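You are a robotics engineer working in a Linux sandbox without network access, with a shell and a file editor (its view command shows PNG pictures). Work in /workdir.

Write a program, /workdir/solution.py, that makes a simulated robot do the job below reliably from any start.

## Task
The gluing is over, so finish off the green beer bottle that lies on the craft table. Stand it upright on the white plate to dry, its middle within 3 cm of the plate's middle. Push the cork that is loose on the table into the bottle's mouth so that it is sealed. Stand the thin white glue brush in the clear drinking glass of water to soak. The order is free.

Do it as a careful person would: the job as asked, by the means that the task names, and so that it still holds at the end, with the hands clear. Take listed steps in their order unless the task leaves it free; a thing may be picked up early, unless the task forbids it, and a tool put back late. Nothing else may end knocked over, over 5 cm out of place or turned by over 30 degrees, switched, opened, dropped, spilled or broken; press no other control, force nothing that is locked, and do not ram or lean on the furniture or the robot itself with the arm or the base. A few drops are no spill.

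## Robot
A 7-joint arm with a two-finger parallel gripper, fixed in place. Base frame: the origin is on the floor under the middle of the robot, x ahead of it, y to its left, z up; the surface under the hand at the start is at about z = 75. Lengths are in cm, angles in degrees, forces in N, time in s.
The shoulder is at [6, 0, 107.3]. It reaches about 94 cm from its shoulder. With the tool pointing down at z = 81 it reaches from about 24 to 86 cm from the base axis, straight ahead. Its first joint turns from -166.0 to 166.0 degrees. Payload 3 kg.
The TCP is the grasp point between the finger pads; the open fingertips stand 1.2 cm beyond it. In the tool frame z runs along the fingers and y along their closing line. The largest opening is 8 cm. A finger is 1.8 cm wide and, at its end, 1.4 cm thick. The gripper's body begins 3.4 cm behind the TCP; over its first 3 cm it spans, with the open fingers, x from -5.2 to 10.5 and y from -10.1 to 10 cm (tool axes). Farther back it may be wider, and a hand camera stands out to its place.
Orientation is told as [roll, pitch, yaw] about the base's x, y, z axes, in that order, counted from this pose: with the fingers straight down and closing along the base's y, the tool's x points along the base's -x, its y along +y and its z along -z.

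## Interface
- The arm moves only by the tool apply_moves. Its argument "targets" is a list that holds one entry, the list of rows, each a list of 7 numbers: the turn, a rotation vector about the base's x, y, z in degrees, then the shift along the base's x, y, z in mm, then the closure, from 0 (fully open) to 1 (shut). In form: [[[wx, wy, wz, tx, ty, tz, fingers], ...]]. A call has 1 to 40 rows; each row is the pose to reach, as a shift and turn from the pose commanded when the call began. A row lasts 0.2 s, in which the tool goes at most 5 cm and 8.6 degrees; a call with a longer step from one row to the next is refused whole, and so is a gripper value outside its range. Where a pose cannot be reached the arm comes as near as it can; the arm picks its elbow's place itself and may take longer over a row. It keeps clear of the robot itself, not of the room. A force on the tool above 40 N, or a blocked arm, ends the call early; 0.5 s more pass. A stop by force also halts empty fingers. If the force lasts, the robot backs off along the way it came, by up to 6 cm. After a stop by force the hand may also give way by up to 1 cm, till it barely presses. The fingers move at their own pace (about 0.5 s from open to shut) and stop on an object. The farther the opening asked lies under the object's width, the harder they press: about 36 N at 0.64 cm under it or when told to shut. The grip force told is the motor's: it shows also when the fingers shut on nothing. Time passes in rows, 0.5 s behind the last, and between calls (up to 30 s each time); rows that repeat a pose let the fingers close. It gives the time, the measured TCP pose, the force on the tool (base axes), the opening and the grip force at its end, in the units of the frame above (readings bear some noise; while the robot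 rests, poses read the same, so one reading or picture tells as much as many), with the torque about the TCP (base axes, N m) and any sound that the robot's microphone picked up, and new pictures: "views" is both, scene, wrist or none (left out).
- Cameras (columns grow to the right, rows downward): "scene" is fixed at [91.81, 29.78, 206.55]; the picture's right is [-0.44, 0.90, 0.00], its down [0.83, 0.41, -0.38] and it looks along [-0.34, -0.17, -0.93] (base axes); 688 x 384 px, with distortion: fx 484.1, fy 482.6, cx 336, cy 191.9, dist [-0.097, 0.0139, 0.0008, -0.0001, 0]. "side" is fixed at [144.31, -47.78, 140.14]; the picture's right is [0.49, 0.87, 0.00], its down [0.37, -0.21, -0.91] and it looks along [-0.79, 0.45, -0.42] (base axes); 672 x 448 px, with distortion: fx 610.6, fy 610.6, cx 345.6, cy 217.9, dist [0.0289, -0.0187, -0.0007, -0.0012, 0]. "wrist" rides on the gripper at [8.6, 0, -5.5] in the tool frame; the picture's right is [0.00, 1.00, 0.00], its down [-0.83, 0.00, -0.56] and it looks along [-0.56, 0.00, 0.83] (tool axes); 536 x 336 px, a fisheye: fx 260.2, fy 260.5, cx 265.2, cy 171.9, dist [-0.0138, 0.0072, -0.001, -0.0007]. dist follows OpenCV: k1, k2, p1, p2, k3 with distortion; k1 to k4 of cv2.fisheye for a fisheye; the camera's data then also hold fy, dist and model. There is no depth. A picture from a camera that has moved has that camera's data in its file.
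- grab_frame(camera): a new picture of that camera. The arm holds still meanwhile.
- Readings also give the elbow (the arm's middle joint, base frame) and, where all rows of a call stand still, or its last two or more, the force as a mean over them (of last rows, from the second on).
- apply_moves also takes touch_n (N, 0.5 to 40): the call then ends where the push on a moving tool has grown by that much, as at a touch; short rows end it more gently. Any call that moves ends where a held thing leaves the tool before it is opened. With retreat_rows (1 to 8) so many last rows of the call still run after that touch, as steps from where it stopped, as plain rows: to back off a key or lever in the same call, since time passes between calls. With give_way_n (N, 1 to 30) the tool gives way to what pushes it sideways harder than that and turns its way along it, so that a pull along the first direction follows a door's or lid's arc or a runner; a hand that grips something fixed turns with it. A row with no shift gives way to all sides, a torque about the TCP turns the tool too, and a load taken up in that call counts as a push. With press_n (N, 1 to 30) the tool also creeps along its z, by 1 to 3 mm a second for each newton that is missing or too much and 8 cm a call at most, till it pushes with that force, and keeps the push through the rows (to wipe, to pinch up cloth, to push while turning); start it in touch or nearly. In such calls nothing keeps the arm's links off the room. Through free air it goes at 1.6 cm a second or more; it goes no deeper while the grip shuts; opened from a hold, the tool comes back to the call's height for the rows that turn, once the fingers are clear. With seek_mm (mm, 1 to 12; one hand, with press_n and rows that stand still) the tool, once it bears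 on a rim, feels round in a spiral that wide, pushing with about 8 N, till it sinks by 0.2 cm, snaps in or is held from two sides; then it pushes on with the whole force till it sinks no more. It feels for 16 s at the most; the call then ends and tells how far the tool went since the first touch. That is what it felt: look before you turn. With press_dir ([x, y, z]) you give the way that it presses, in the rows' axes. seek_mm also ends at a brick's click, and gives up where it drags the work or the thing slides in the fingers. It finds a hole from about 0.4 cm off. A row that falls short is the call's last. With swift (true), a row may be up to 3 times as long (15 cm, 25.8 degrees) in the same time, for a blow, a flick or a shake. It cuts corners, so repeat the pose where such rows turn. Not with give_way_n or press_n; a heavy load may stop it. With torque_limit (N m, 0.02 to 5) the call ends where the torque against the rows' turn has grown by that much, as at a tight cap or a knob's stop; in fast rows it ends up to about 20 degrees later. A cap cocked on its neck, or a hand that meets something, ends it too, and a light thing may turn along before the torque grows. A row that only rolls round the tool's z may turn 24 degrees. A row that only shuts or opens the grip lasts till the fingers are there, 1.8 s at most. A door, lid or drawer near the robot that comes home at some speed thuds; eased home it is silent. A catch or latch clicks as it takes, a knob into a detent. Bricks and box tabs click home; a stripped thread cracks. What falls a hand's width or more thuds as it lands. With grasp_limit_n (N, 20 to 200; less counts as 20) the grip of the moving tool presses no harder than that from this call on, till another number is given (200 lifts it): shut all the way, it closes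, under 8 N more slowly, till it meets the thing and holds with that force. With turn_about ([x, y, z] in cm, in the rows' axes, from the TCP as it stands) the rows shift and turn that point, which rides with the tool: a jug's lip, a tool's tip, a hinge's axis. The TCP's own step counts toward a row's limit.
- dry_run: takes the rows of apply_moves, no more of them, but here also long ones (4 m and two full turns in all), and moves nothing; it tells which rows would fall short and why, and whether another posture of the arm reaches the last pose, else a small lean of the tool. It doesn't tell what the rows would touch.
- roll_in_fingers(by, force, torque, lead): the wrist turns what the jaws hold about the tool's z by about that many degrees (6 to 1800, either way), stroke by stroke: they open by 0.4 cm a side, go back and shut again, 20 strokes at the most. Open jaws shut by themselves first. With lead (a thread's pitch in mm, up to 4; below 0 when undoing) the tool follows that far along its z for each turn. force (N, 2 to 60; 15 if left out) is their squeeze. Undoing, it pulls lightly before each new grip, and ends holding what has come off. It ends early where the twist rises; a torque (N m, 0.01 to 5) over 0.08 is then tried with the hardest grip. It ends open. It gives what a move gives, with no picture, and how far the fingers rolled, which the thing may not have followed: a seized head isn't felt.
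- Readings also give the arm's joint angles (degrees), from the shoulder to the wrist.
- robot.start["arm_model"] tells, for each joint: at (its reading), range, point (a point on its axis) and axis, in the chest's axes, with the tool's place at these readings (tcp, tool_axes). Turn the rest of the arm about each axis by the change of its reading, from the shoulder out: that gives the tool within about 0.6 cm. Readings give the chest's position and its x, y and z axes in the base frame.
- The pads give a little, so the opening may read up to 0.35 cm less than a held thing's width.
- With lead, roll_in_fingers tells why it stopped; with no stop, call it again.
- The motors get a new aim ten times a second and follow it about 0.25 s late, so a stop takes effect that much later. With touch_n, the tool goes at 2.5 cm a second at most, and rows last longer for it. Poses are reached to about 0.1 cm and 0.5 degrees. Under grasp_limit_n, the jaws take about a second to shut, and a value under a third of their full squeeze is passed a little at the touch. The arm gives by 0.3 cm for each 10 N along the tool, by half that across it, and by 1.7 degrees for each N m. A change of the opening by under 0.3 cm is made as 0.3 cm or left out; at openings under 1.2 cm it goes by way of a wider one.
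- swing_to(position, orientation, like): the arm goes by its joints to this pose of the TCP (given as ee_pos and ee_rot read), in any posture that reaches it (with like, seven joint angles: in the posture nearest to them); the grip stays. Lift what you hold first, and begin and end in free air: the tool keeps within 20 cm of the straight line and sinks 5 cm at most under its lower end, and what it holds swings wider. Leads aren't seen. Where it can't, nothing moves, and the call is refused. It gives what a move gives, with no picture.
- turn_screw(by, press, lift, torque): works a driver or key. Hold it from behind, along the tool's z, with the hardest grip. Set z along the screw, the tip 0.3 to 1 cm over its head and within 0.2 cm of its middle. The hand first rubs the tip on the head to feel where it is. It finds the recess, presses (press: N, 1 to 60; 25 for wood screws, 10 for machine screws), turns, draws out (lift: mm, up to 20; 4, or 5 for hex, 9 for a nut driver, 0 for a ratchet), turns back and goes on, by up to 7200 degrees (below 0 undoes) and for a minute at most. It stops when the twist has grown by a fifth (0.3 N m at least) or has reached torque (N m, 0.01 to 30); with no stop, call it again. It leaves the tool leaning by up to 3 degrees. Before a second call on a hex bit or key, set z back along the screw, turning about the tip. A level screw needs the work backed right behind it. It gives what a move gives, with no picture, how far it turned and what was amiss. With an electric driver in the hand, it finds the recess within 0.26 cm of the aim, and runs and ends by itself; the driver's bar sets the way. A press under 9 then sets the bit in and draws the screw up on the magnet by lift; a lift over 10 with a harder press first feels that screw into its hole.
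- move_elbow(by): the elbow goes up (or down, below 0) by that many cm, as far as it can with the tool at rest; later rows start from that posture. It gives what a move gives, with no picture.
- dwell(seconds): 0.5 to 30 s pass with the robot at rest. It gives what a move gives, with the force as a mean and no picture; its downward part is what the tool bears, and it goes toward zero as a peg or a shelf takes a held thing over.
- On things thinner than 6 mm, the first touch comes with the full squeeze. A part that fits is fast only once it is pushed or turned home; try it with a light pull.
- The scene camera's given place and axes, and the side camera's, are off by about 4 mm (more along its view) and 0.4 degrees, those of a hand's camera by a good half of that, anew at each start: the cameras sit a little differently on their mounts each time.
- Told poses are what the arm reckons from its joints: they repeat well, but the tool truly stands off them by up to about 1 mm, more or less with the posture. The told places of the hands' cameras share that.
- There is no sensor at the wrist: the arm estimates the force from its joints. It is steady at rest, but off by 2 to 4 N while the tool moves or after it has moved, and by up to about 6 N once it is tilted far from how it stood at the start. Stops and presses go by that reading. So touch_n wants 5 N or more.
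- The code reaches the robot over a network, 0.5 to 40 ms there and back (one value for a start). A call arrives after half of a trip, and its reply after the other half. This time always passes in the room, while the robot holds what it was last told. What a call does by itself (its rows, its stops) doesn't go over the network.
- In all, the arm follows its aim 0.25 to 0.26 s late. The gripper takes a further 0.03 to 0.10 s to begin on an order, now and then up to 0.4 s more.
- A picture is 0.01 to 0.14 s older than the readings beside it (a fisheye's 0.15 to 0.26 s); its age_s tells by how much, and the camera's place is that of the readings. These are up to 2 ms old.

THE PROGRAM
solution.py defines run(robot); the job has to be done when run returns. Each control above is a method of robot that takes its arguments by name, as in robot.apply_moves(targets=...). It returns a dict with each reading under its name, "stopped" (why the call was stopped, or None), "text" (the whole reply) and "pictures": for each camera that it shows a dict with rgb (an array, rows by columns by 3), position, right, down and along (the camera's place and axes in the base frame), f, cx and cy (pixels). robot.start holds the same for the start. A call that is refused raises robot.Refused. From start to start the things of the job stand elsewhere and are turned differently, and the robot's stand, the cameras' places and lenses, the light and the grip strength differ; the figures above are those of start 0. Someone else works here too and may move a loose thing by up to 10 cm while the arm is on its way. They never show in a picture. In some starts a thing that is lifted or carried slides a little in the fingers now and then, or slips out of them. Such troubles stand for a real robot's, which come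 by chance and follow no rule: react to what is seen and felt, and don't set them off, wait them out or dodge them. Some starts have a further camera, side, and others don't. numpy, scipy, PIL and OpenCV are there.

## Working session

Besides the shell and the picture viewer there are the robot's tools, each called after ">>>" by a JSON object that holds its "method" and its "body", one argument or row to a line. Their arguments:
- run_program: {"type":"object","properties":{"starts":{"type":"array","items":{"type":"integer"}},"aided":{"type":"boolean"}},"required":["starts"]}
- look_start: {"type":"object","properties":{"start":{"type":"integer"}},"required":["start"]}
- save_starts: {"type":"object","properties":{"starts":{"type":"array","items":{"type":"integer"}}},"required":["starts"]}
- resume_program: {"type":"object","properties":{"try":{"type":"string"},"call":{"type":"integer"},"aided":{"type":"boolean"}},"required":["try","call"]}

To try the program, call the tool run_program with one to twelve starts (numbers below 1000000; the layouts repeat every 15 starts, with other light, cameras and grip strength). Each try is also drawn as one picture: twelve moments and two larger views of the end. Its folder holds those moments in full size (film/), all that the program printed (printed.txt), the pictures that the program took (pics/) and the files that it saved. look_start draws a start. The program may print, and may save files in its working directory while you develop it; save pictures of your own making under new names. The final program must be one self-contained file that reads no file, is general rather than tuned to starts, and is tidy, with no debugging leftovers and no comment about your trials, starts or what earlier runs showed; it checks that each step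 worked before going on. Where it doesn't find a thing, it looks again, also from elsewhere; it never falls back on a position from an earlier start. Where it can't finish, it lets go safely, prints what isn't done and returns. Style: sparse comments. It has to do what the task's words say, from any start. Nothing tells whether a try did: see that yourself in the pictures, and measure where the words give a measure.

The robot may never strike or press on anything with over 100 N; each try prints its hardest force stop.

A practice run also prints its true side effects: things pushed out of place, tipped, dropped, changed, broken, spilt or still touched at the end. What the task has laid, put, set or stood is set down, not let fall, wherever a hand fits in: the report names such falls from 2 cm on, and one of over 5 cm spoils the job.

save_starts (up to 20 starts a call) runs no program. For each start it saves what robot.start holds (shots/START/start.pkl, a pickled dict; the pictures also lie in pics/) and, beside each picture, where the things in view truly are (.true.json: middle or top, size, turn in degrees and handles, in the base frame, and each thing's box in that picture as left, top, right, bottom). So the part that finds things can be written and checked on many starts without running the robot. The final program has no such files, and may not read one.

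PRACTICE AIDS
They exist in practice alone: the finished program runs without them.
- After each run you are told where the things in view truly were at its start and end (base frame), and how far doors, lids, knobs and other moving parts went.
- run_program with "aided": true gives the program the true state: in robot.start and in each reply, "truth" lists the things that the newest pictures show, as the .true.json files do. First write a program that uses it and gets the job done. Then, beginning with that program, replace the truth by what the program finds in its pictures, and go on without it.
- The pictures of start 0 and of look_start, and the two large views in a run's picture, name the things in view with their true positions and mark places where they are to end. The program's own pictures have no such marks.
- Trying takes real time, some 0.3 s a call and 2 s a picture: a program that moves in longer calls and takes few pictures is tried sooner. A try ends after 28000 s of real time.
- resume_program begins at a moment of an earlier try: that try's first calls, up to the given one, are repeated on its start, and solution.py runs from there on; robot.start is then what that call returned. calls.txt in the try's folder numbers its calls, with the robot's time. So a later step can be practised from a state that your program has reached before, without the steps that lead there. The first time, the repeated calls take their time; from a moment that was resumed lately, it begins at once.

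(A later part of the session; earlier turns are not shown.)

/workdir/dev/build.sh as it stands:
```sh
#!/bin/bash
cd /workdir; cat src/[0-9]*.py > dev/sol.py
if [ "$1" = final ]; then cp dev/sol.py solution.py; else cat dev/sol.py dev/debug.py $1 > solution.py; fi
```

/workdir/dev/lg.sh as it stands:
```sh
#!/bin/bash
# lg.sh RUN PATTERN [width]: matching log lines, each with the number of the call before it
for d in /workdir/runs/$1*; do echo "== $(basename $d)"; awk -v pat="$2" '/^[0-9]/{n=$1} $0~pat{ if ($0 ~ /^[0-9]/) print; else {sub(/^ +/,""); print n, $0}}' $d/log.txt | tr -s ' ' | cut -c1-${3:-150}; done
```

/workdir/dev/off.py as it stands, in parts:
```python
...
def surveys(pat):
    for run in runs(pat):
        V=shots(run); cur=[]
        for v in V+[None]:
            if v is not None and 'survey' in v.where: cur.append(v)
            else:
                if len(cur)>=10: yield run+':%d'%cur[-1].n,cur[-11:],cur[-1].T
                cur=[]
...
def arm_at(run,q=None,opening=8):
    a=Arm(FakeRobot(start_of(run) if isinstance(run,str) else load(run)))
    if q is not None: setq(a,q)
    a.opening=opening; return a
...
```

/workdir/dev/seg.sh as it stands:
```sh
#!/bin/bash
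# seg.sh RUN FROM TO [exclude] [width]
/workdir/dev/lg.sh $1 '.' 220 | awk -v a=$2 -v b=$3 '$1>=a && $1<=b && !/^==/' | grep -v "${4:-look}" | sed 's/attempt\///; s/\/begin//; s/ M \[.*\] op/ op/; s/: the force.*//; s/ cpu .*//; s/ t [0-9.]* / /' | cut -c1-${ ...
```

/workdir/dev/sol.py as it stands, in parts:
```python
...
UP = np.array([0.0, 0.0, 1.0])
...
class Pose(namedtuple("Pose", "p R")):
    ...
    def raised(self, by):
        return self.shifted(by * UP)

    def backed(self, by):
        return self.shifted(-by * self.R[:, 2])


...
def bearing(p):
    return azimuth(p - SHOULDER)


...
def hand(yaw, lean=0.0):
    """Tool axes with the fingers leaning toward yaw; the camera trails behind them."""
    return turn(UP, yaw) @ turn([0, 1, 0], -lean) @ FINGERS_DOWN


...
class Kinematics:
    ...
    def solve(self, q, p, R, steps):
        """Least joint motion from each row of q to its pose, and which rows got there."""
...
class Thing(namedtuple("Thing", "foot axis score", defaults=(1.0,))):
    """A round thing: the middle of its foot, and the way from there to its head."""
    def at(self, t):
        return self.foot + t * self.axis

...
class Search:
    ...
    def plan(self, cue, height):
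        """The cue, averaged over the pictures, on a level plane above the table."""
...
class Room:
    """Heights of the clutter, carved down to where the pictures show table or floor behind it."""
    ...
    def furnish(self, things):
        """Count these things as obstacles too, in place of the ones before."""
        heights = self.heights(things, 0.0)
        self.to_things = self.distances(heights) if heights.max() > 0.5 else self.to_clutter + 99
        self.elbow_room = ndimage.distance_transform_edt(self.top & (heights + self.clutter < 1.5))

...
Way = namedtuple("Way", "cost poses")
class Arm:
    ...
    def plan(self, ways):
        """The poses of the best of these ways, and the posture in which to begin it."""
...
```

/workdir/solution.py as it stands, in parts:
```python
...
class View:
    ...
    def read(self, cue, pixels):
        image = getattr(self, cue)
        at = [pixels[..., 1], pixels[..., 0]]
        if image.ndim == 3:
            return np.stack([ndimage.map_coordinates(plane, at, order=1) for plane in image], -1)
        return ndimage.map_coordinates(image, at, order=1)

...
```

>>> {"method": "run_program", "body": {
  "starts": [122,123,125,129,130,131],
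  "aided": true
}}

```text
start 122: the program ran to its end; ended at 353 s after 246 calls; force stops 0; side effects: none; picture: runs/024_start122/film.png
truly, at the start (base frame, cm): beer bottle middle [41.4, 19.0, 78.7], turned -148.0 degrees; plate top [64.6, 29.3, 75.3], turned 90.0 degrees; glue brush middle [49.3, 38.1, 75.4], turned -110.0 degrees; rinsing glass middle [64.4, -5.4, 80.0], turned 89.0 degrees; blue sand jar lid middle [35.0, -4.5, 82.6], turned 78.0 degrees; pink paint tube cap middle [36.5, 42.2, 84.5], turned 37.0 degrees; glue jar lid middle [37.8, 26.9, 75.7], turned 89.0 degrees; glue jar middle [37.8, 35.3, 79.7], turned 90.0 degrees; paint bottle cap middle [35.0, 43.7, 85.0], turned 60.0 degrees; paint bottle cap middle [33.9, 45.6, 86.2], turned 110.0 degrees; purple paint tube cap middle [31.5, 43.6, 84.5], turned -67.0 degrees; blue sand jar middle [35.0, -4.5, 78.9], turned 78.0 degrees; white paint tube cap middle [37.5, 45.8, 84.6], turned 108.0 degrees; pink paint tube middle [36.2, 42.6, 80.0], turned 37.0 degrees; red sand jar lid middle [35.8, -14.0, 82.6], turned 87.0 degrees; purple paint tube middle [32.1, 43.9, 80.1], turned -67.0 degrees
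truly, at the end (base frame, cm): beer bottle middle [64.3, 28.9, 89.3], turned 162.0 degrees; plate top [64.9, 29.1, 75.3], turned 89.0 degrees; glue brush middle [66.3, -4.9, 83.6], turned -162.0 degrees; rinsing glass middle [64.4, -5.4, 80.0], turned 88.0 degrees; bottle cork middle [64.3, 28.9, 102.9], turned 103.0 degrees
truly, parts that move: small spray bottle trigger turns from 0 (shut) to 20 (open) degrees: -0 at the start, -0 to -0 on the way, -0 at the end; banding wheel plate turns from 0 (shut) to 360 (open) degrees: -0 at the start, -0 to -0 on the way, -0 at the end; spares drawer slides from 0 (shut) to 95 (open) mm: 0 at the start, 0 to 0 on the way, 0 at the end; sticks drawer slides from 0 (shut) to 95 (open) mm: 0 at the start, 0 to 0 on the way, 0 at the end; tubes drawer slides from 0 (shut) to 95 (open) mm: 0 at the start, 0 to 0 on the way, 0 at the end; dial turns from 0 (shut) to 355 (open) degrees: 0 at the start, 0 to 0 on the way, 0 at the end; corks drawer slides from 0 (shut) to 95 (open) mm: 0 at the start, 0 to 0 on the way, 0 at the end
{'drop_brush': 10, 'drop_cork': 6}
36 soak_brush: it slipped out of the fingers
136 cork_bottle: it slipped out of the fingers
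246 Done.
246 cpu 53 MB 296

start 123: the program ran to its end; ended at 943 s after 709 calls; force stops 0; side effects: none; picture: runs/024_start123/film.png
truly, at the start (base frame, cm): beer bottle middle [41.4, 24.0, 78.7], turned -148.0 degrees; plate top [64.6, 34.3, 75.3], turned 90.0 degrees; glue brush middle [49.3, 43.2, 75.4], turned -110.0 degrees; rinsing glass middle [59.6, 2.1, 80.0], turned -47.0 degrees; small spray bottle trigger middle [39.0, -18.0, 93.0], turned to -0.0 degrees (shut 0.0, open 20.0); red sand jar lid middle [35.8, -9.0, 82.6], turned 87.0 degrees; small spray bottle middle [36.0, -18.5, 86.2], turned -170.0 degrees; blue sand jar lid middle [35.0, 0.5, 82.6], turned 78.0 degrees; red sand jar middle [35.8, -9.0, 78.9], turned 87.0 degrees; blue sand jar middle [35.0, 0.5, 78.9], turned 78.0 degrees; funnel middle [47.7, -7.6, 79.1], turned -70.0 degrees; banding wheel plate middle [43.5, -30.5, 80.5], turned to -0.0 degrees (shut 0.0, open 360.0); mixing cup middle [61.5, -9.5, 78.0], turned 90.0 degrees; banding wheel middle [43.5, -30.5, 77.3], turned 90.0 degrees
truly, at the end (base frame, cm): beer bottle middle [65.0, 34.8, 89.3], turned 151.0 degrees; plate top [64.6, 34.3, 75.3], turned 90.0 degrees; glue brush middle [58.1, 30.2, 77.0], turned -118.0 degrees; rinsing glass middle [59.6, 2.1, 80.0], turned -47.0 degrees; small spray bottle trigger middle [39.0, -18.0, 93.0], turned to -0.0 degrees (shut 0.0, open 20.0); small spray bottle middle [36.0, -18.5, 86.2], turned -170.0 degrees; red sand jar lid middle [35.8, -9.0, 82.6], turned 87.0 degrees; banding wheel plate middle [43.5, -30.5, 80.5], turned to -0.0 degrees (shut 0.0, open 360.0); blue sand jar lid middle [35.0, 0.5, 82.6], turned 78.0 degrees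; funnel middle [47.7, -7.6, 79.1], turned -70.0 degrees; red sand jar middle [35.8, -9.0, 78.9], turned 87.0 degrees; mixing cup middle [61.5, -9.5, 78.0], turned 90.0 degrees; banding wheel middle [43.5, -30.5, 77.3], turned 90.0 degrees; blue sand jar middle [35.0, 0.5, 78.9], turned 78.0 degrees
truly, parts that move: small spray bottle trigger turns from 0 (shut) to 20 (open) degrees: -0 at the start, -0 to -0 on the way, -0 at the end; banding wheel plate turns from 0 (shut) to 360 (open) degrees: -0 at the start, -0 to -0 on the way, -0 at the end; dial turns from 0 (shut) to 355 (open) degrees: 0 at the start, 0 to 0 on the way, 0 at the end; spares drawer slides from 0 (shut) to 95 (open) mm: 0 at the start, 0 to 0 on the way, 0 at the end; tubes drawer slides from 0 (shut) to 95 (open) mm: 0 at the start, 0 to 0 on the way, 0 at the end; sticks drawer slides from 0 (shut) to 95 (open) mm: 0 at the start, 0 to 0 on the way, 0 at the end; corks drawer slides from 0 (shut) to 95 (open) mm: 0 at the start, 0 to 0 on the way, 0 at the end; kitchen scale tare button slides from 0 (shut) to 2 (open) mm: -0 at the start, -0 to -0 on the way, -0 at the end
{'drop_brush': 19, 'drop_cork': 31}
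38 soak_brush: it slipped out of the fingers
63 soak_brush: the brush is not in sight
90 soak_brush: the brush is not in sight
117 soak_brush: the brush is not in sight
142 soak_brush: the brush is not in sight
213 cork_bottle: it slipped out of the fingers
267 cork_bottle: the cork is not in sight
311 cork_bottle: the cork is not in sight
335 cork_bottle: the cork is not in sight
363 cork_bottle: the cork is not in sight
388 soak_brush: the brush is not in sight
415 soak_brush: the brush is not in sight
442 soak_brush: the brush is not in sight
467 soak_brush: the brush is not in sight
493 soak_brush: the brush is not in sight
546 cork_bottle: the cork is not in sight
581 cork_bottle: the cork is not in sight
617 cork_bottle: the cork is not in sight
669 cork_bottle: the cork is not in sight
708 cork_bottle: the cork is not in sight
709 Not done: the brush is not standing in the glass; the bottle is not corked
709 cpu 206 MB 373

start 125: the program ran to its end; ended at 631 s after 479 calls; force stops 0; side effects: none; picture: runs/024_start125/film.png
truly, at the start (base frame, cm): beer bottle middle [46.4, 19.0, 78.7], turned -148.0 degrees; plate top [77.6, 27.9, 75.3], turned -6.0 degrees; glue brush middle [54.3, 38.2, 75.4], turned -110.0 degrees; rinsing glass middle [51.8, -0.8, 80.0], turned -85.0 degrees; paint bottle cap middle [38.9, 45.7, 86.2], turned 110.0 degrees; paint bottle cap middle [40.0, 43.7, 85.0], turned 60.0 degrees; purple paint tube cap middle [36.5, 43.6, 84.5], turned -67.0 degrees; pink paint tube cap middle [41.5, 42.3, 84.5], turned 37.0 degrees; white paint tube cap middle [42.5, 45.9, 84.6], turned 108.0 degrees; purple paint tube middle [37.1, 43.9, 80.1], turned -67.0 degrees; pink paint tube middle [41.2, 42.6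, 80.0], turned 37.0 degrees; glue jar middle [42.8, 35.4, 79.7], turned 90.0 degrees; paint bottle middle [38.9, 45.7, 81.0], turned 110.0 degrees; paint bottle middle [40.0, 43.7, 80.4], turned 60.0 degrees; white paint tube middle [42.0, 45.7, 80.1], turned 108.0 degrees; flame tin middle [39.5, 44.9, 79.6], turned 90.0 degrees
truly, at the end (base frame, cm): beer bottle middle [77.6, 27.6, 89.3], turned 162.0 degrees; plate top [77.6, 27.9, 75.3], turned -6.0 degrees; glue brush middle [49.9, -0.2, 83.6], turned -20.0 degrees; rinsing glass middle [51.8, -0.8, 80.0], turned -85.0 degrees; bottle cork middle [98.0, 11.7, 75.9], turned 109.0 degrees; yellow sand jar middle [72.5, 8.5, 78.9], turned 82.0 degrees; yellow sand jar lid middle [80.5, 2.5, 75.5], turned 90.0 degrees; plate middle [77.6, 27.9, 76.1], turned -6.0 degrees; sponge middle [79.5, -17.5, 76.6]; mixing cup middle [66.5, -14.5, 78.0], turned 90.0 degrees; teaspoon middle [76.0, 45.5, 75.7], turned -176.0 degrees
truly, parts that move: small spray bottle trigger turns from 0 (shut) to 20 (open) degrees: -0 at the start, -0 to -0 on the way, -0 at the end; banding wheel plate turns from 0 (shut) to 360 (open) degrees: -0 at the start, -0 to -0 on the way, -0 at the end; spares drawer slides from 0 (shut) to 95 (open) mm: 0 at the start, 0 to 0 on the way, 0 at the end; dial turns from 0 (shut) to 355 (open) degrees: 0 at the start, 0 to 0 on the way, 0 at the end; sticks drawer slides from 0 (shut) to 95 (open) mm: 0 at the start, 0 to 0 on the way, 0 at the end; tubes drawer slides from 0 (shut) to 95 (open) mm: 0 at the start, 0 to 0 on the way, 0 at the end
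{'drop_brush': 21, 'drop_cork': 10}
38 soak_brush: it slipped out of the fingers
137 cork_bottle: it slipped out of the fingers
173 cork_bottle: it is out of reach
209 cork_bottle: it is out of reach
246 cork_bottle: it is out of reach
282 cork_bottle: it is out of reach
328 cork_bottle: it is out of reach
367 cork_bottle: it is out of reach
404 cork_bottle: it is out of reach
441 cork_bottle: it is out of reach
478 cork_bottle: it is out of reach
479 Not done: the bottle is not corked
479 cpu 131 MB 338

start 129: the program ran to its end; ended at 388 s after 260 calls; force stops 0; side effects: none; picture: runs/024_start129/film.png
truly, at the start (base frame, cm): beer bottle middle [39.1, -12.3, 78.7], turned 167.0 degrees; plate top [68.7, -27.4, 75.3], turned 37.0 degrees; glue brush middle [58.3, -4.4, 75.4], turned -155.0 degrees; rinsing glass middle [41.1, -40.0, 80.0], turned -40.0 degrees; small spray bottle trigger middle [7.8, -40.3, 93.0], turned to -0.0 degrees (shut 0.0, open 20.0); mixing cup middle [29.7, -50.2, 78.0], turned 45.0 degrees; funnel middle [21.3, -39.2, 79.1], turned -115.0 degrees; yellow sand jar middle [50.2, -38.2, 78.9], turned 37.0 degrees; blue sand jar lid middle [18.0, -24.4, 82.6], turned 33.0 degrees; red sand jar lid middle [11.9, -31.7, 82.6], turned 42.0 degrees; sponge middle [36.8, -61.5, 76.6]; yellow sand jar lid middle [51.6, -48.1, 75.5], turned 45.0 degrees; blue sand jar middle [18.0, -24.4, 78.9], turned 33.0 degrees; red sand jar middle [11.9, -31.7, 78.9], turned 42.0 degrees; small spray bottle middle [5.3, -38.5, 86.2], turned 145.0 degrees; banding wheel plate middle [2.1, -52.3, 80.5], turned to -0.0 degrees (shut 0.0, open 360.0)
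truly, at the end (base frame, cm): beer bottle middle [68.8, -27.0, 89.3], turned 161.0 degrees; plate top [68.7, -27.4, 75.3], turned 37.0 degrees; rinsing glass middle [41.1, -40.0, 80.0], turned -40.0 degrees; bottle cork middle [68.8, -27.0, 102.9], turned 116.0 degrees
truly, parts that move: small spray bottle trigger turns from 0 (shut) to 20 (open) degrees: -0 at the start, -0 to -0 on the way, -0 at the end; banding wheel plate turns from 0 (shut) to 360 (open) degrees: -0 at the start, -0 to -0 on the way, -0 at the end; spares drawer slides from 0 (shut) to 95 (open) mm: 0 at the start, 0 to 0 on the way, 0 at the end; dial turns from 0 (shut) to 355 (open) degrees: 0 at the start, 0 to 0 on the way, 0 at the end; tubes drawer slides from 0 (shut) to 95 (open) mm: 0 at the start, 0 to 0 on the way, 0 at the end; sticks drawer slides from 0 (shut) to 95 (open) mm: 0 at the start, 0 to 0 on the way, 0 at the end
{'drop_brush': 16, 'drop_cork': 18}
38 soak_brush: it slipped out of the fingers
91 stand_bottle: it slipped out of the fingers
165 cork_bottle: it slipped out of the fingers
260 Done.
260 cpu 63 MB 341

start 130: the program ran to its end; ended at 696 s after 499 calls; force stops 1, the hardest at 40 N; side effects: none; picture: runs/024_start130/film.png
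truly, at the start (base frame, cm): beer bottle middle [35.6, -15.8, 78.7], turned 167.0 degrees; plate top [59.3, -25.0, 75.3], turned 45.0 degrees; glue brush middle [54.8, -7.9, 75.4], turned -155.0 degrees; rinsing glass middle [38.0, -48.9, 80.0], turned 172.0 degrees; yellow sand jar middle [46.7, -41.7, 78.9], turned 37.0 degrees; blue sand jar lid middle [14.5, -27.9, 82.6], turned 33.0 degrees; small spray bottle trigger middle [4.3, -43.8, 93.0], turned to -0.0 degrees (shut 0.0, open 20.0); funnel middle [17.7, -42.7, 79.1], turned -115.0 degrees; blue sand jar middle [14.5, -27.9, 78.9], turned 33.0 degrees; red sand jar lid middle [8.3, -35.2, 82.6], turned 42.0 degrees; mixing cup middle [26.2, -53.7, 78.0], turned 45.0 degrees; yellow sand jar lid middle [48.1, -51.6, 75.5], turned 45.0 degrees; red sand jar middle [8.3, -35.2, 78.9], turned 42.0 degrees; plate middle [59.3, -25.0, 76.1], turned 45.0 degrees; glue jar lid middle [38.7, -7.7, 75.7], turned 44.0 degrees; small spray bottle middle [1.8, -42.1, 86.2], turned 145.0 degrees
truly, at the end (base frame, cm): beer bottle middle [60.4, -24.8, 89.3], turned 23.0 degrees; plate top [59.3, -25.0, 75.3], turned 45.0 degrees; glue brush middle [51.8, -19.8, 77.2], turned -180.0 degrees; rinsing glass middle [38.0, -48.9, 80.0], turned 172.0 degrees; bottle cork middle [60.4, -24.8, 102.9], turned 84.0 degrees
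truly, parts that move: small spray bottle trigger turns from 0 (shut) to 20 (open) degrees: -0 at the start, -0 to -0 on the way, -0 at the end; banding wheel plate turns from 0 (shut) to 360 (open) degrees: -0 at the start, -0 to -0 on the way, -0 at the end; spares drawer slides from 0 (shut) to 95 (open) mm: 0 at the start, 0 to 0 on the way, 0 at the end; dial turns from 0 (shut) to 355 (open) degrees: 0 at the start, 0 to 0 on the way, 0 at the end; tubes drawer slides from 0 (shut) to 95 (open) mm: 0 at the start, 0 to 0 on the way, 0 at the end; sticks drawer slides from 0 (shut) to 95 (open) mm: 0 at the start, 0 to 0 on the way, 0 at the end
{'drop_brush': 13, 'drop_cork': 15}
37 soak_brush: it slipped out of the fingers
62 soak_brush: there is no room for the hand
88 soak_brush: the brush is not in sight
114 soak_brush: the brush is not in sight
140 soak_brush: there is no room for the hand
169 stand_bottle: it slipped out of the fingers
200 stand_bottle: the arm met something
280 cork_bottle: it slipped out of the fingers
366 soak_brush: the brush is not in sight
392 soak_brush: the brush is not in sight
417 soak_brush: the brush is not in sight
443 soak_brush: the brush is not in sight
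469 soak_brush: the brush is not in sight
499 Not done: the brush is not standing in the glass
499 cpu 164 MB 385

start 131: the program ran to its end; ended at 380 s after 259 calls; force stops 0; side effects: none; picture: runs/024_start131/film.png
truly, at the start (base frame, cm): beer bottle middle [41.4, 24.0, 78.7], turned -148.0 degrees; plate top [70.8, 33.0, 75.3], turned -10.0 degrees; glue brush middle [49.3, 43.1, 75.4], turned -110.0 degrees; rinsing glass middle [60.3, 3.2, 80.0], turned 175.0 degrees; glue jar middle [37.8, 40.3, 79.7], turned 90.0 degrees; glue jar lid middle [37.8, 31.9, 75.7], turned 89.0 degrees; pink paint tube cap middle [36.5, 47.2, 84.5], turned 37.0 degrees; paint bottle cap middle [35.0, 48.7, 85.0], turned 60.0 degrees; paint bottle cap middle [33.9, 50.6, 86.2], turned 110.0 degrees; white paint tube cap middle [37.5, 50.8, 84.6], turned 108.0 degrees; blue sand jar lid middle [35.0, 0.5, 82.6], turned 78.0 degrees; purple paint tube cap middle [31.5, 48.6, 84.5], turned -67.0 degrees; pink paint tube middle [36.2, 47.6, 80.0], turned 37.0 degrees; yellow sand jar middle [67.5, 13.5, 78.9], turned 82.0 degrees; paint bottle middle [35.0, 48.7, 80.4], turned 60.0 degrees; white paint tube middle [37.0, 50.7, 80.1], turned 108.0 degrees
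truly, at the end (base frame, cm): beer bottle middle [70.5, 33.0, 89.3], turned -172.0 degrees; plate top [70.8, 33.0, 75.3], turned -10.0 degrees; glue brush middle [61.2, 4.9, 83.7], turned -119.0 degrees; rinsing glass middle [60.3, 3.2, 80.0], turned 175.0 degrees; bottle cork middle [70.5, 33.0, 102.9], turned 97.0 degrees
truly, parts that move: small spray bottle trigger turns from 0 (shut) to 20 (open) degrees: -0 at the start, -0 to -0 on the way, -0 at the end; banding wheel plate turns from 0 (shut) to 360 (open) degrees: -0 at the start, -0 to -0 on the way, -0 at the end; spares drawer slides from 0 (shut) to 95 (open) mm: 0 at the start, 0 to 0 on the way, 0 at the end; sticks drawer slides from 0 (shut) to 95 (open) mm: 0 at the start, 0 to 0 on the way, 0 at the end; tubes drawer slides from 0 (shut) to 95 (open) mm: 0 at the start, 0 to 0 on the way, 0 at the end; corks drawer slides from 0 (shut) to 95 (open) mm: 0 at the start, 0 to 0 on the way, 0 at the end; dial turns from 0 (shut) to 355 (open) degrees: 0 at the start, 0 to 0 on the way, 0 at the end; kitchen scale tare button slides from 0 (shut) to 2 (open) mm: -0 at the start, -0 to -0 on the way, -0 at the end
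{'drop_brush': 23, 'drop_cork': 4}
39 soak_brush: it slipped out of the fingers
92 stand_bottle: it slipped out of the fingers
162 cork_bottle: it slipped out of the fingers
259 Done.
259 cpu 58 MB 304
```

```bash
cd /workdir; dev/seg.sh 024_start130 164 170 zzz 170; dev/seg.sh 024_start130 190 202 zzz 170; dev/seg.sh 024_start129 88 91 zzz 170;  dev/seg.sh 024_start131 89 92 zzz 170; dev/lg.sh 024_start123 'TRUTH'; dev/lg.sh 024_start125 'TRUTH bottle cork'; dev/lg.sh 024_start130 'TRUTH'
```

```text
164 look wrist stand_bottle/_pick2/pick/approach
164 find bottle scores [0.59, 0.57, 0.57] at [ 35.65 -15.83 78.75] [0.23 0.97 0. ] err [ 0.05 -0.03 0.05]
165 apply [35.47, -16.81, 86.37] [ 0 0 -103] F [1.2, 0.2, 1.1] op 8.01 g 0.2 
166 apply [35.47, -16.67, 79.19] [ 0 0 -103] F [2.5, -1.3, 1.1] op 8.01 g 0.1 
167 apply [35.45, -16.67, 79.19] [ 0 0 -103] F [2.5, -1.5, 1.2] op 7.5 g 15.9 
167 INHAND beer bottle None -> [ 0.88 -0.05 0.48] tilt 90
168 apply [35.44, -16.67, 79.19] [ 0 0 -103] F [1.9, -0.8, 2.6] op 7.5 g 26.8 
169 apply [35.48, -16.65, 86.25] [ 0 0 -103] F [1.1, -0.4, 1.0] op 0.0 g 20.0 stopped in row 4: the held thing left the tool; the commande
169 TRUTH beer bottle [35.6, -15.8, 78.7] -> [30.2, -13.8, 78.8] yaw 167.0 160.0 tilt 90
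169 TRUTH glue jar lid [38.7, -7.7, 75.7] -> [40.0, -6.1, 75.6] yaw 45.0 40.0 tilt 180
169 PRINT stand_bottle: it slipped out of the fingers
170 look scene survey
190 look wrist survey
190 plan survey way [(0, 0.0)] gap/strain 11.5#31/0.0
191 swing [71.95, 0.99, 111.04] [0 8 1] F [-0.9, -0.6, 2.3] op 8.01 g 0.0 q [-16 27 23 76 -10 87 5] dq 1 
192 look wrist survey
192 find plate scores [0.96, 0.96] at [ 59.17 -24.71 75. ] [0. 0. 1.] err [-0.13 0.29 -0.3 ]
192 find glass scores [np.float64(0.56), np.float64(0.56)] at [ 38.04 -48.84 80. ] [0. 0. 1.] err [0.04 0.06 0. ]
192 find bottle scores [0.76, 0.45, 0.39] at [ 31.41 -13.93 78.75] [0.23 0.97 0. ] err [-0.09 0.17 -0.05]
192 find brush scores [] at [] [] err None
192 plan stand_bottle/_pick2/pick/approach way [(0, -0.0)] gap/strain 5.8#19/2.9 1.6#19/2.6
193 swing [55.99, -0.39, 108.51] [ 8 10 -37] F [0.9, 0.5, 0.3] op 8.01 g 0.0 q [-41 -8 35 124 18 68 23] dq 3 
194 swing [31.21, -14.86, 92.25] [ 0 0 -103] F [0.5, 0.3, 0.5] op 8.01 g 0.1 q [-70 -42 51 171 45 48 42] dq 3 
195 look wrist stand_bottle/_pick2/pick/approach
195 find bottle scores [0.63, 0.63, 0.49] at [ 31.47 -14.27 78.75] [0.23 0.97 0. ] err [-0.03 -0.17 -0.05]
196 apply [31.25, -15.06, 86.39] [ 0 0 -103] F [0.7, -1.6, 1.6] op 8.01 g 0.0 
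197 apply [31.27, -15.18, 79.21] [ 0 0 -104] F [0.4, 1.1, 4.2] op 8.01 g 0.0 
198 apply [31.26, -15.17, 79.21] [ 0 0 -104] F [0.5, 0.7, 1.8] op 7.62 g 15.5 
198 INHAND beer bottle None -> [ 1.1 -0.02 0.41] tilt 90
199 apply [31.26, -15.17, 79.21] [ 0 0 -104] F [0.2, 0.7, 2.4] op 7.62 g 26.7 
200 apply [31.29, -15.15, 79.22] [ 0 0 -104] F [0.3, -0.5, 1.4] op 7.62 g 26.9 stopped in row 1
200 PRINT stand_bottle: the arm met something
200 plan put_back/set_down way [(0, -5)] gap/strain 1.4#-2/3.6 1.5#19/3.2 3.1#19/4.0
201 swing [31.45, -16.51, 84.95] [ -1 -1 -104] F [-0.3, 0.1, -2.7] op 7.62 g 26.7 q [-97 -35 83 168 65 37 28] dq 3 
202 swing [31.25, -15.13, 91.23] [ 0 0 -104] F [1.1, -0.6, -3.9] op 7.62 g 27.2 q [-77 -44 59 170 51 50 38] dq 1 
88 apply [38.85, -12.93, 79.24] [ 0 0 -102] F [-0.2, 0.5, 0.6] op 7.99 g 0.1 
89 apply [38.84, -12.87, 79.23] [ 0 0 -102] F [0.2, 0.9, 0.2] op 7.51 g 18.0 
89 INHAND beer bottle None -> [0.69 0.02 0.43] tilt 90
90 apply [38.84, -12.86, 79.23] [ 0 0 -102] F [-0.4, 0.4, 0.4] op 7.51 g 37.6 
91 apply [38.85, -12.98, 85.99] [ 0 0 -102] F [-0.1, 0.8, 0.2] op 0.0 g 29.6 stopped in row 4: the held thing left the tool; the commande
91 PRINT stand_bottle: it slipped out of the fingers
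89 apply [41.66, 23.17, 79.32] [ 0 0 -59] F [-0.7, 1.3, 0.9] op 8.0 g 0.1 
90 apply [41.7, 23.18, 79.34] [ 0 0 -59] F [-0.2, 0.8, -0.6] op 7.54 g 20.3 
90 INHAND beer bottle None -> [0.82 0.02 0.54] tilt 90
91 apply [41.7, 23.18, 79.34] [ 0 0 -59] F [0.2, 0.9, -0.5] op 7.51 g 32.7 
92 apply [41.64, 23.09, 85.98] [ 0 0 -59] F [-1.6, 0.2, -1.1] op 0.0 g 23.3 stopped in row 4: the held thing left the tool; the commande
92 TRUTH beer bottle [41.3, 23.9, 78.8] -> [39.5, 22.9, 78.8] yaw -148.0 -148.0 tilt 90
92 PRINT stand_bottle: it slipped out of the fingers
== 024_start123
37 TRUTH glue brush [58.0, 30.5, 88.9] -> [58.1, 30.2, 77.0] yaw -121.0 -118.0 tilt 9
181 TRUTH beer bottle [64.6, 34.6, 89.4] -> [65.0, 34.8, 89.3] yaw 151.0 151.0 tilt 0
212 TRUTH bottle cork [76.5, 29.7, 103.8] -> [77.6, 31.8, 75.9] yaw 102.0 166.0 tilt 84
== 024_start125
136 TRUTH bottle cork [95.8, 10.8, 98.8] -> [98.0, 11.7, 75.9] yaw 90.0 109.0 tilt 84
== 024_start130
36 TRUTH glue brush [52.0, -20.3, 87.8] -> [51.8, -19.8, 77.2] yaw -175.0 -180.0 tilt 11
169 TRUTH beer bottle [35.6, -15.8, 78.7] -> [30.2, -13.8, 78.8] yaw 167.0 160.0 tilt 90
169 TRUTH glue jar lid [38.7, -7.7, 75.7] -> [40.0, -6.1, 75.6] yaw 45.0 40.0 tilt 180
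171 TRUTH beer bottle [30.2, -13.8, 78.8] -> [30.9, -14.0, 78.8] yaw 150.0 166.0 tilt 90
172 TRUTH beer bottle [30.9, -14.0, 78.8] -> [31.5, -14.1, 78.8] yaw 166.0 166.0 tilt 90
207 TRUTH beer bottle [31.2, -14.1, 78.8] -> [31.9, -14.2, 78.8] yaw 166.0 166.0 tilt 90
247 TRUTH beer bottle [59.6, -24.8, 89.5] -> [60.4, -24.8, 89.3] yaw 23.0 24.0 tilt 0
279 TRUTH bottle cork [64.7, -47.4, 93.6] -> [66.4, -45.9, 75.9] yaw 45.0 64.0 tilt 84
351 TRUTH beer bottle [60.4, -24.9, 89.3] -> [59.9, -24.8, 89.4] yaw 24.0 23.0 tilt 2
351 TRUTH bottle cork [60.3, -25.0, 103.5] -> [59.5, -24.7, 103.1] yaw 85.0 83.0 tilt 2
352 TRUTH beer bottle [59.9, -24.8, 89.4] -> [60.4, -24.8, 89.3] yaw 23.0 23.0 tilt 0
352 TRUTH bottle cork [59.5, -24.7, 103.1] -> [60.4, -24.8, 103.0] yaw 83.0 83.0 tilt 0
```

```bash
cd /workdir/dev; grep '^200 ' ../runs/024_start130/log.txt; python - <<'E'
from off import *
name,V,T=[s for s in surveys('024_start125')][3]
a=arm_at('024_start125',V[-1].q,4.8)
def grasps(cork,leans):
    middle=cork.at(1.6)
    for yaw, lean in product(range(0, 360, 20), leans):
        R = hand(bearing(middle) + yaw, lean)
        grasp = Pose(middle + 0.8 * UP - 0.5 * R[:, 2] * [1, 1, 0], R)
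        yield Way(8 + 0.02 * abs(lean - 15), [grasp.backed(2).raised(4.5), grasp])
for x in (93,95,96,97,98,99,100,101):
    cork=Thing(np.array([x,10,75.9]),np.array([0,1,0.]))
    a.room=Room(V,{'cork':cork}); a.room.furnish({}); r=[]
    for leans in ((25,),(31,),(-35,),(-42,),(-47,)):
        try: P,q=a.plan(grasps(cork,leans)); r.append(np.degrees(a.model.solve(q[None],P[1].p,P[1].R,30)[0][0,3]).round())
        except Setback as e: r.append(str(e)[-10:])
    print(x,r)
E
```

```text
200 apply t 271.1 [31.29, -15.15, 79.22] [   0    0 -104] F [0.3, -0.5, 1.4] M [-0.02 -0.22 -0.05] op 7.62 g 26.9  stopped in row 1: the force on the tool passed its limit at 
93 ['t of reach', np.float64(40.0), np.float64(40.0), np.float64(42.0), np.float64(34.0)]
95 ['t of reach', 't of reach', 't of reach', 't of reach', np.float64(27.0)]
96 ['t of reach', 't of reach', 't of reach', 't of reach', 't of reach']
97 ['t of reach', 't of reach', 't of reach', 't of reach', 't of reach']
98 ['t of reach', 't of reach', 't of reach', 't of reach', 't of reach']
99 ['t of reach', 't of reach', 't of reach', 't of reach', 't of reach']
100 ['t of reach', 't of reach', 't of reach', 't of reach', 't of reach']
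101 ['t of reach', 't of reach', 't of reach', 't of reach', 't of reach']
```

```bash
cd /workdir; bash dev/build.sh final; python - <<'E'
import ast,re
s=open('solution.py').read(); t=ast.parse(s)
names=set()
for n in ast.walk(t):
    if isinstance(n,(ast.FunctionDef,ast.ClassDef)): names.add(n.name)
    elif isinstance(n,ast.Name) and isinstance(n.ctx,ast.Store): names.add(n.id)
    elif isinstance(n,ast.Attribute) and isinstance(n.ctx,ast.Store): names.add(n.attr)
    elif isinstance(n,ast.alias): names.add(n.asname or n.name)
    elif isinstance(n,ast.arg): names.add(n.arg)
print([n for n in names if len(re.findall(r'\b%s\b'%n,s))<2])
for f in ast.walk(t):
    if isinstance(f,ast.FunctionDef):
        st={n.id for n in ast.walk(f) if isinstance(n,ast.Name) and isinstance(n.ctx,ast.Store)}|{a.arg for a in f.args.args}
        ld={n.id for n in ast.walk(f) if isinstance(n,ast.Name) and isinstance(n.ctx,ast.Load)}
        u=st-ld-{'_','self'}
        if u: print(f.name,u)
print(max(map(len,s.split('\n'))),len(s.split('\n')))
print(re.findall(r'truth|open\(|pickle|debug',s))
E
grep -n '#' solution.py | grep -v '# ------'
```

```text
['run']
120 1294
[]
97:    # Balls round the hand (tool x, y, z, radius) and the forearm (along it, sideways, radius).
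316:# Middles of the open finger pads as the hand's camera sees them, tool frame.
547:            # The rim is thinner than the cameras' errors, so each picture is scored by itself.
602:# Each thing as a row of discs: place along its axis, radius, and height above that place.
675:# A way to do something: what speaks against it, and the poses it goes through in straight lines.
935:# Ways to take it, the opening before and with it, its middle along its axis, and how much higher it may lie.
1002:            if found or name != "glass":  # from afar the glass is easily missed
1042:            if name == "cork":  # one view is too little to place the cork anew
1206:            if (R @ held.axis)[2] < -0.7 and p[2] > TABLE + 2.5:  # it stood on its head: lay it over
1285:    for _ in range(2):  # the second round makes sure that everything still holds
```

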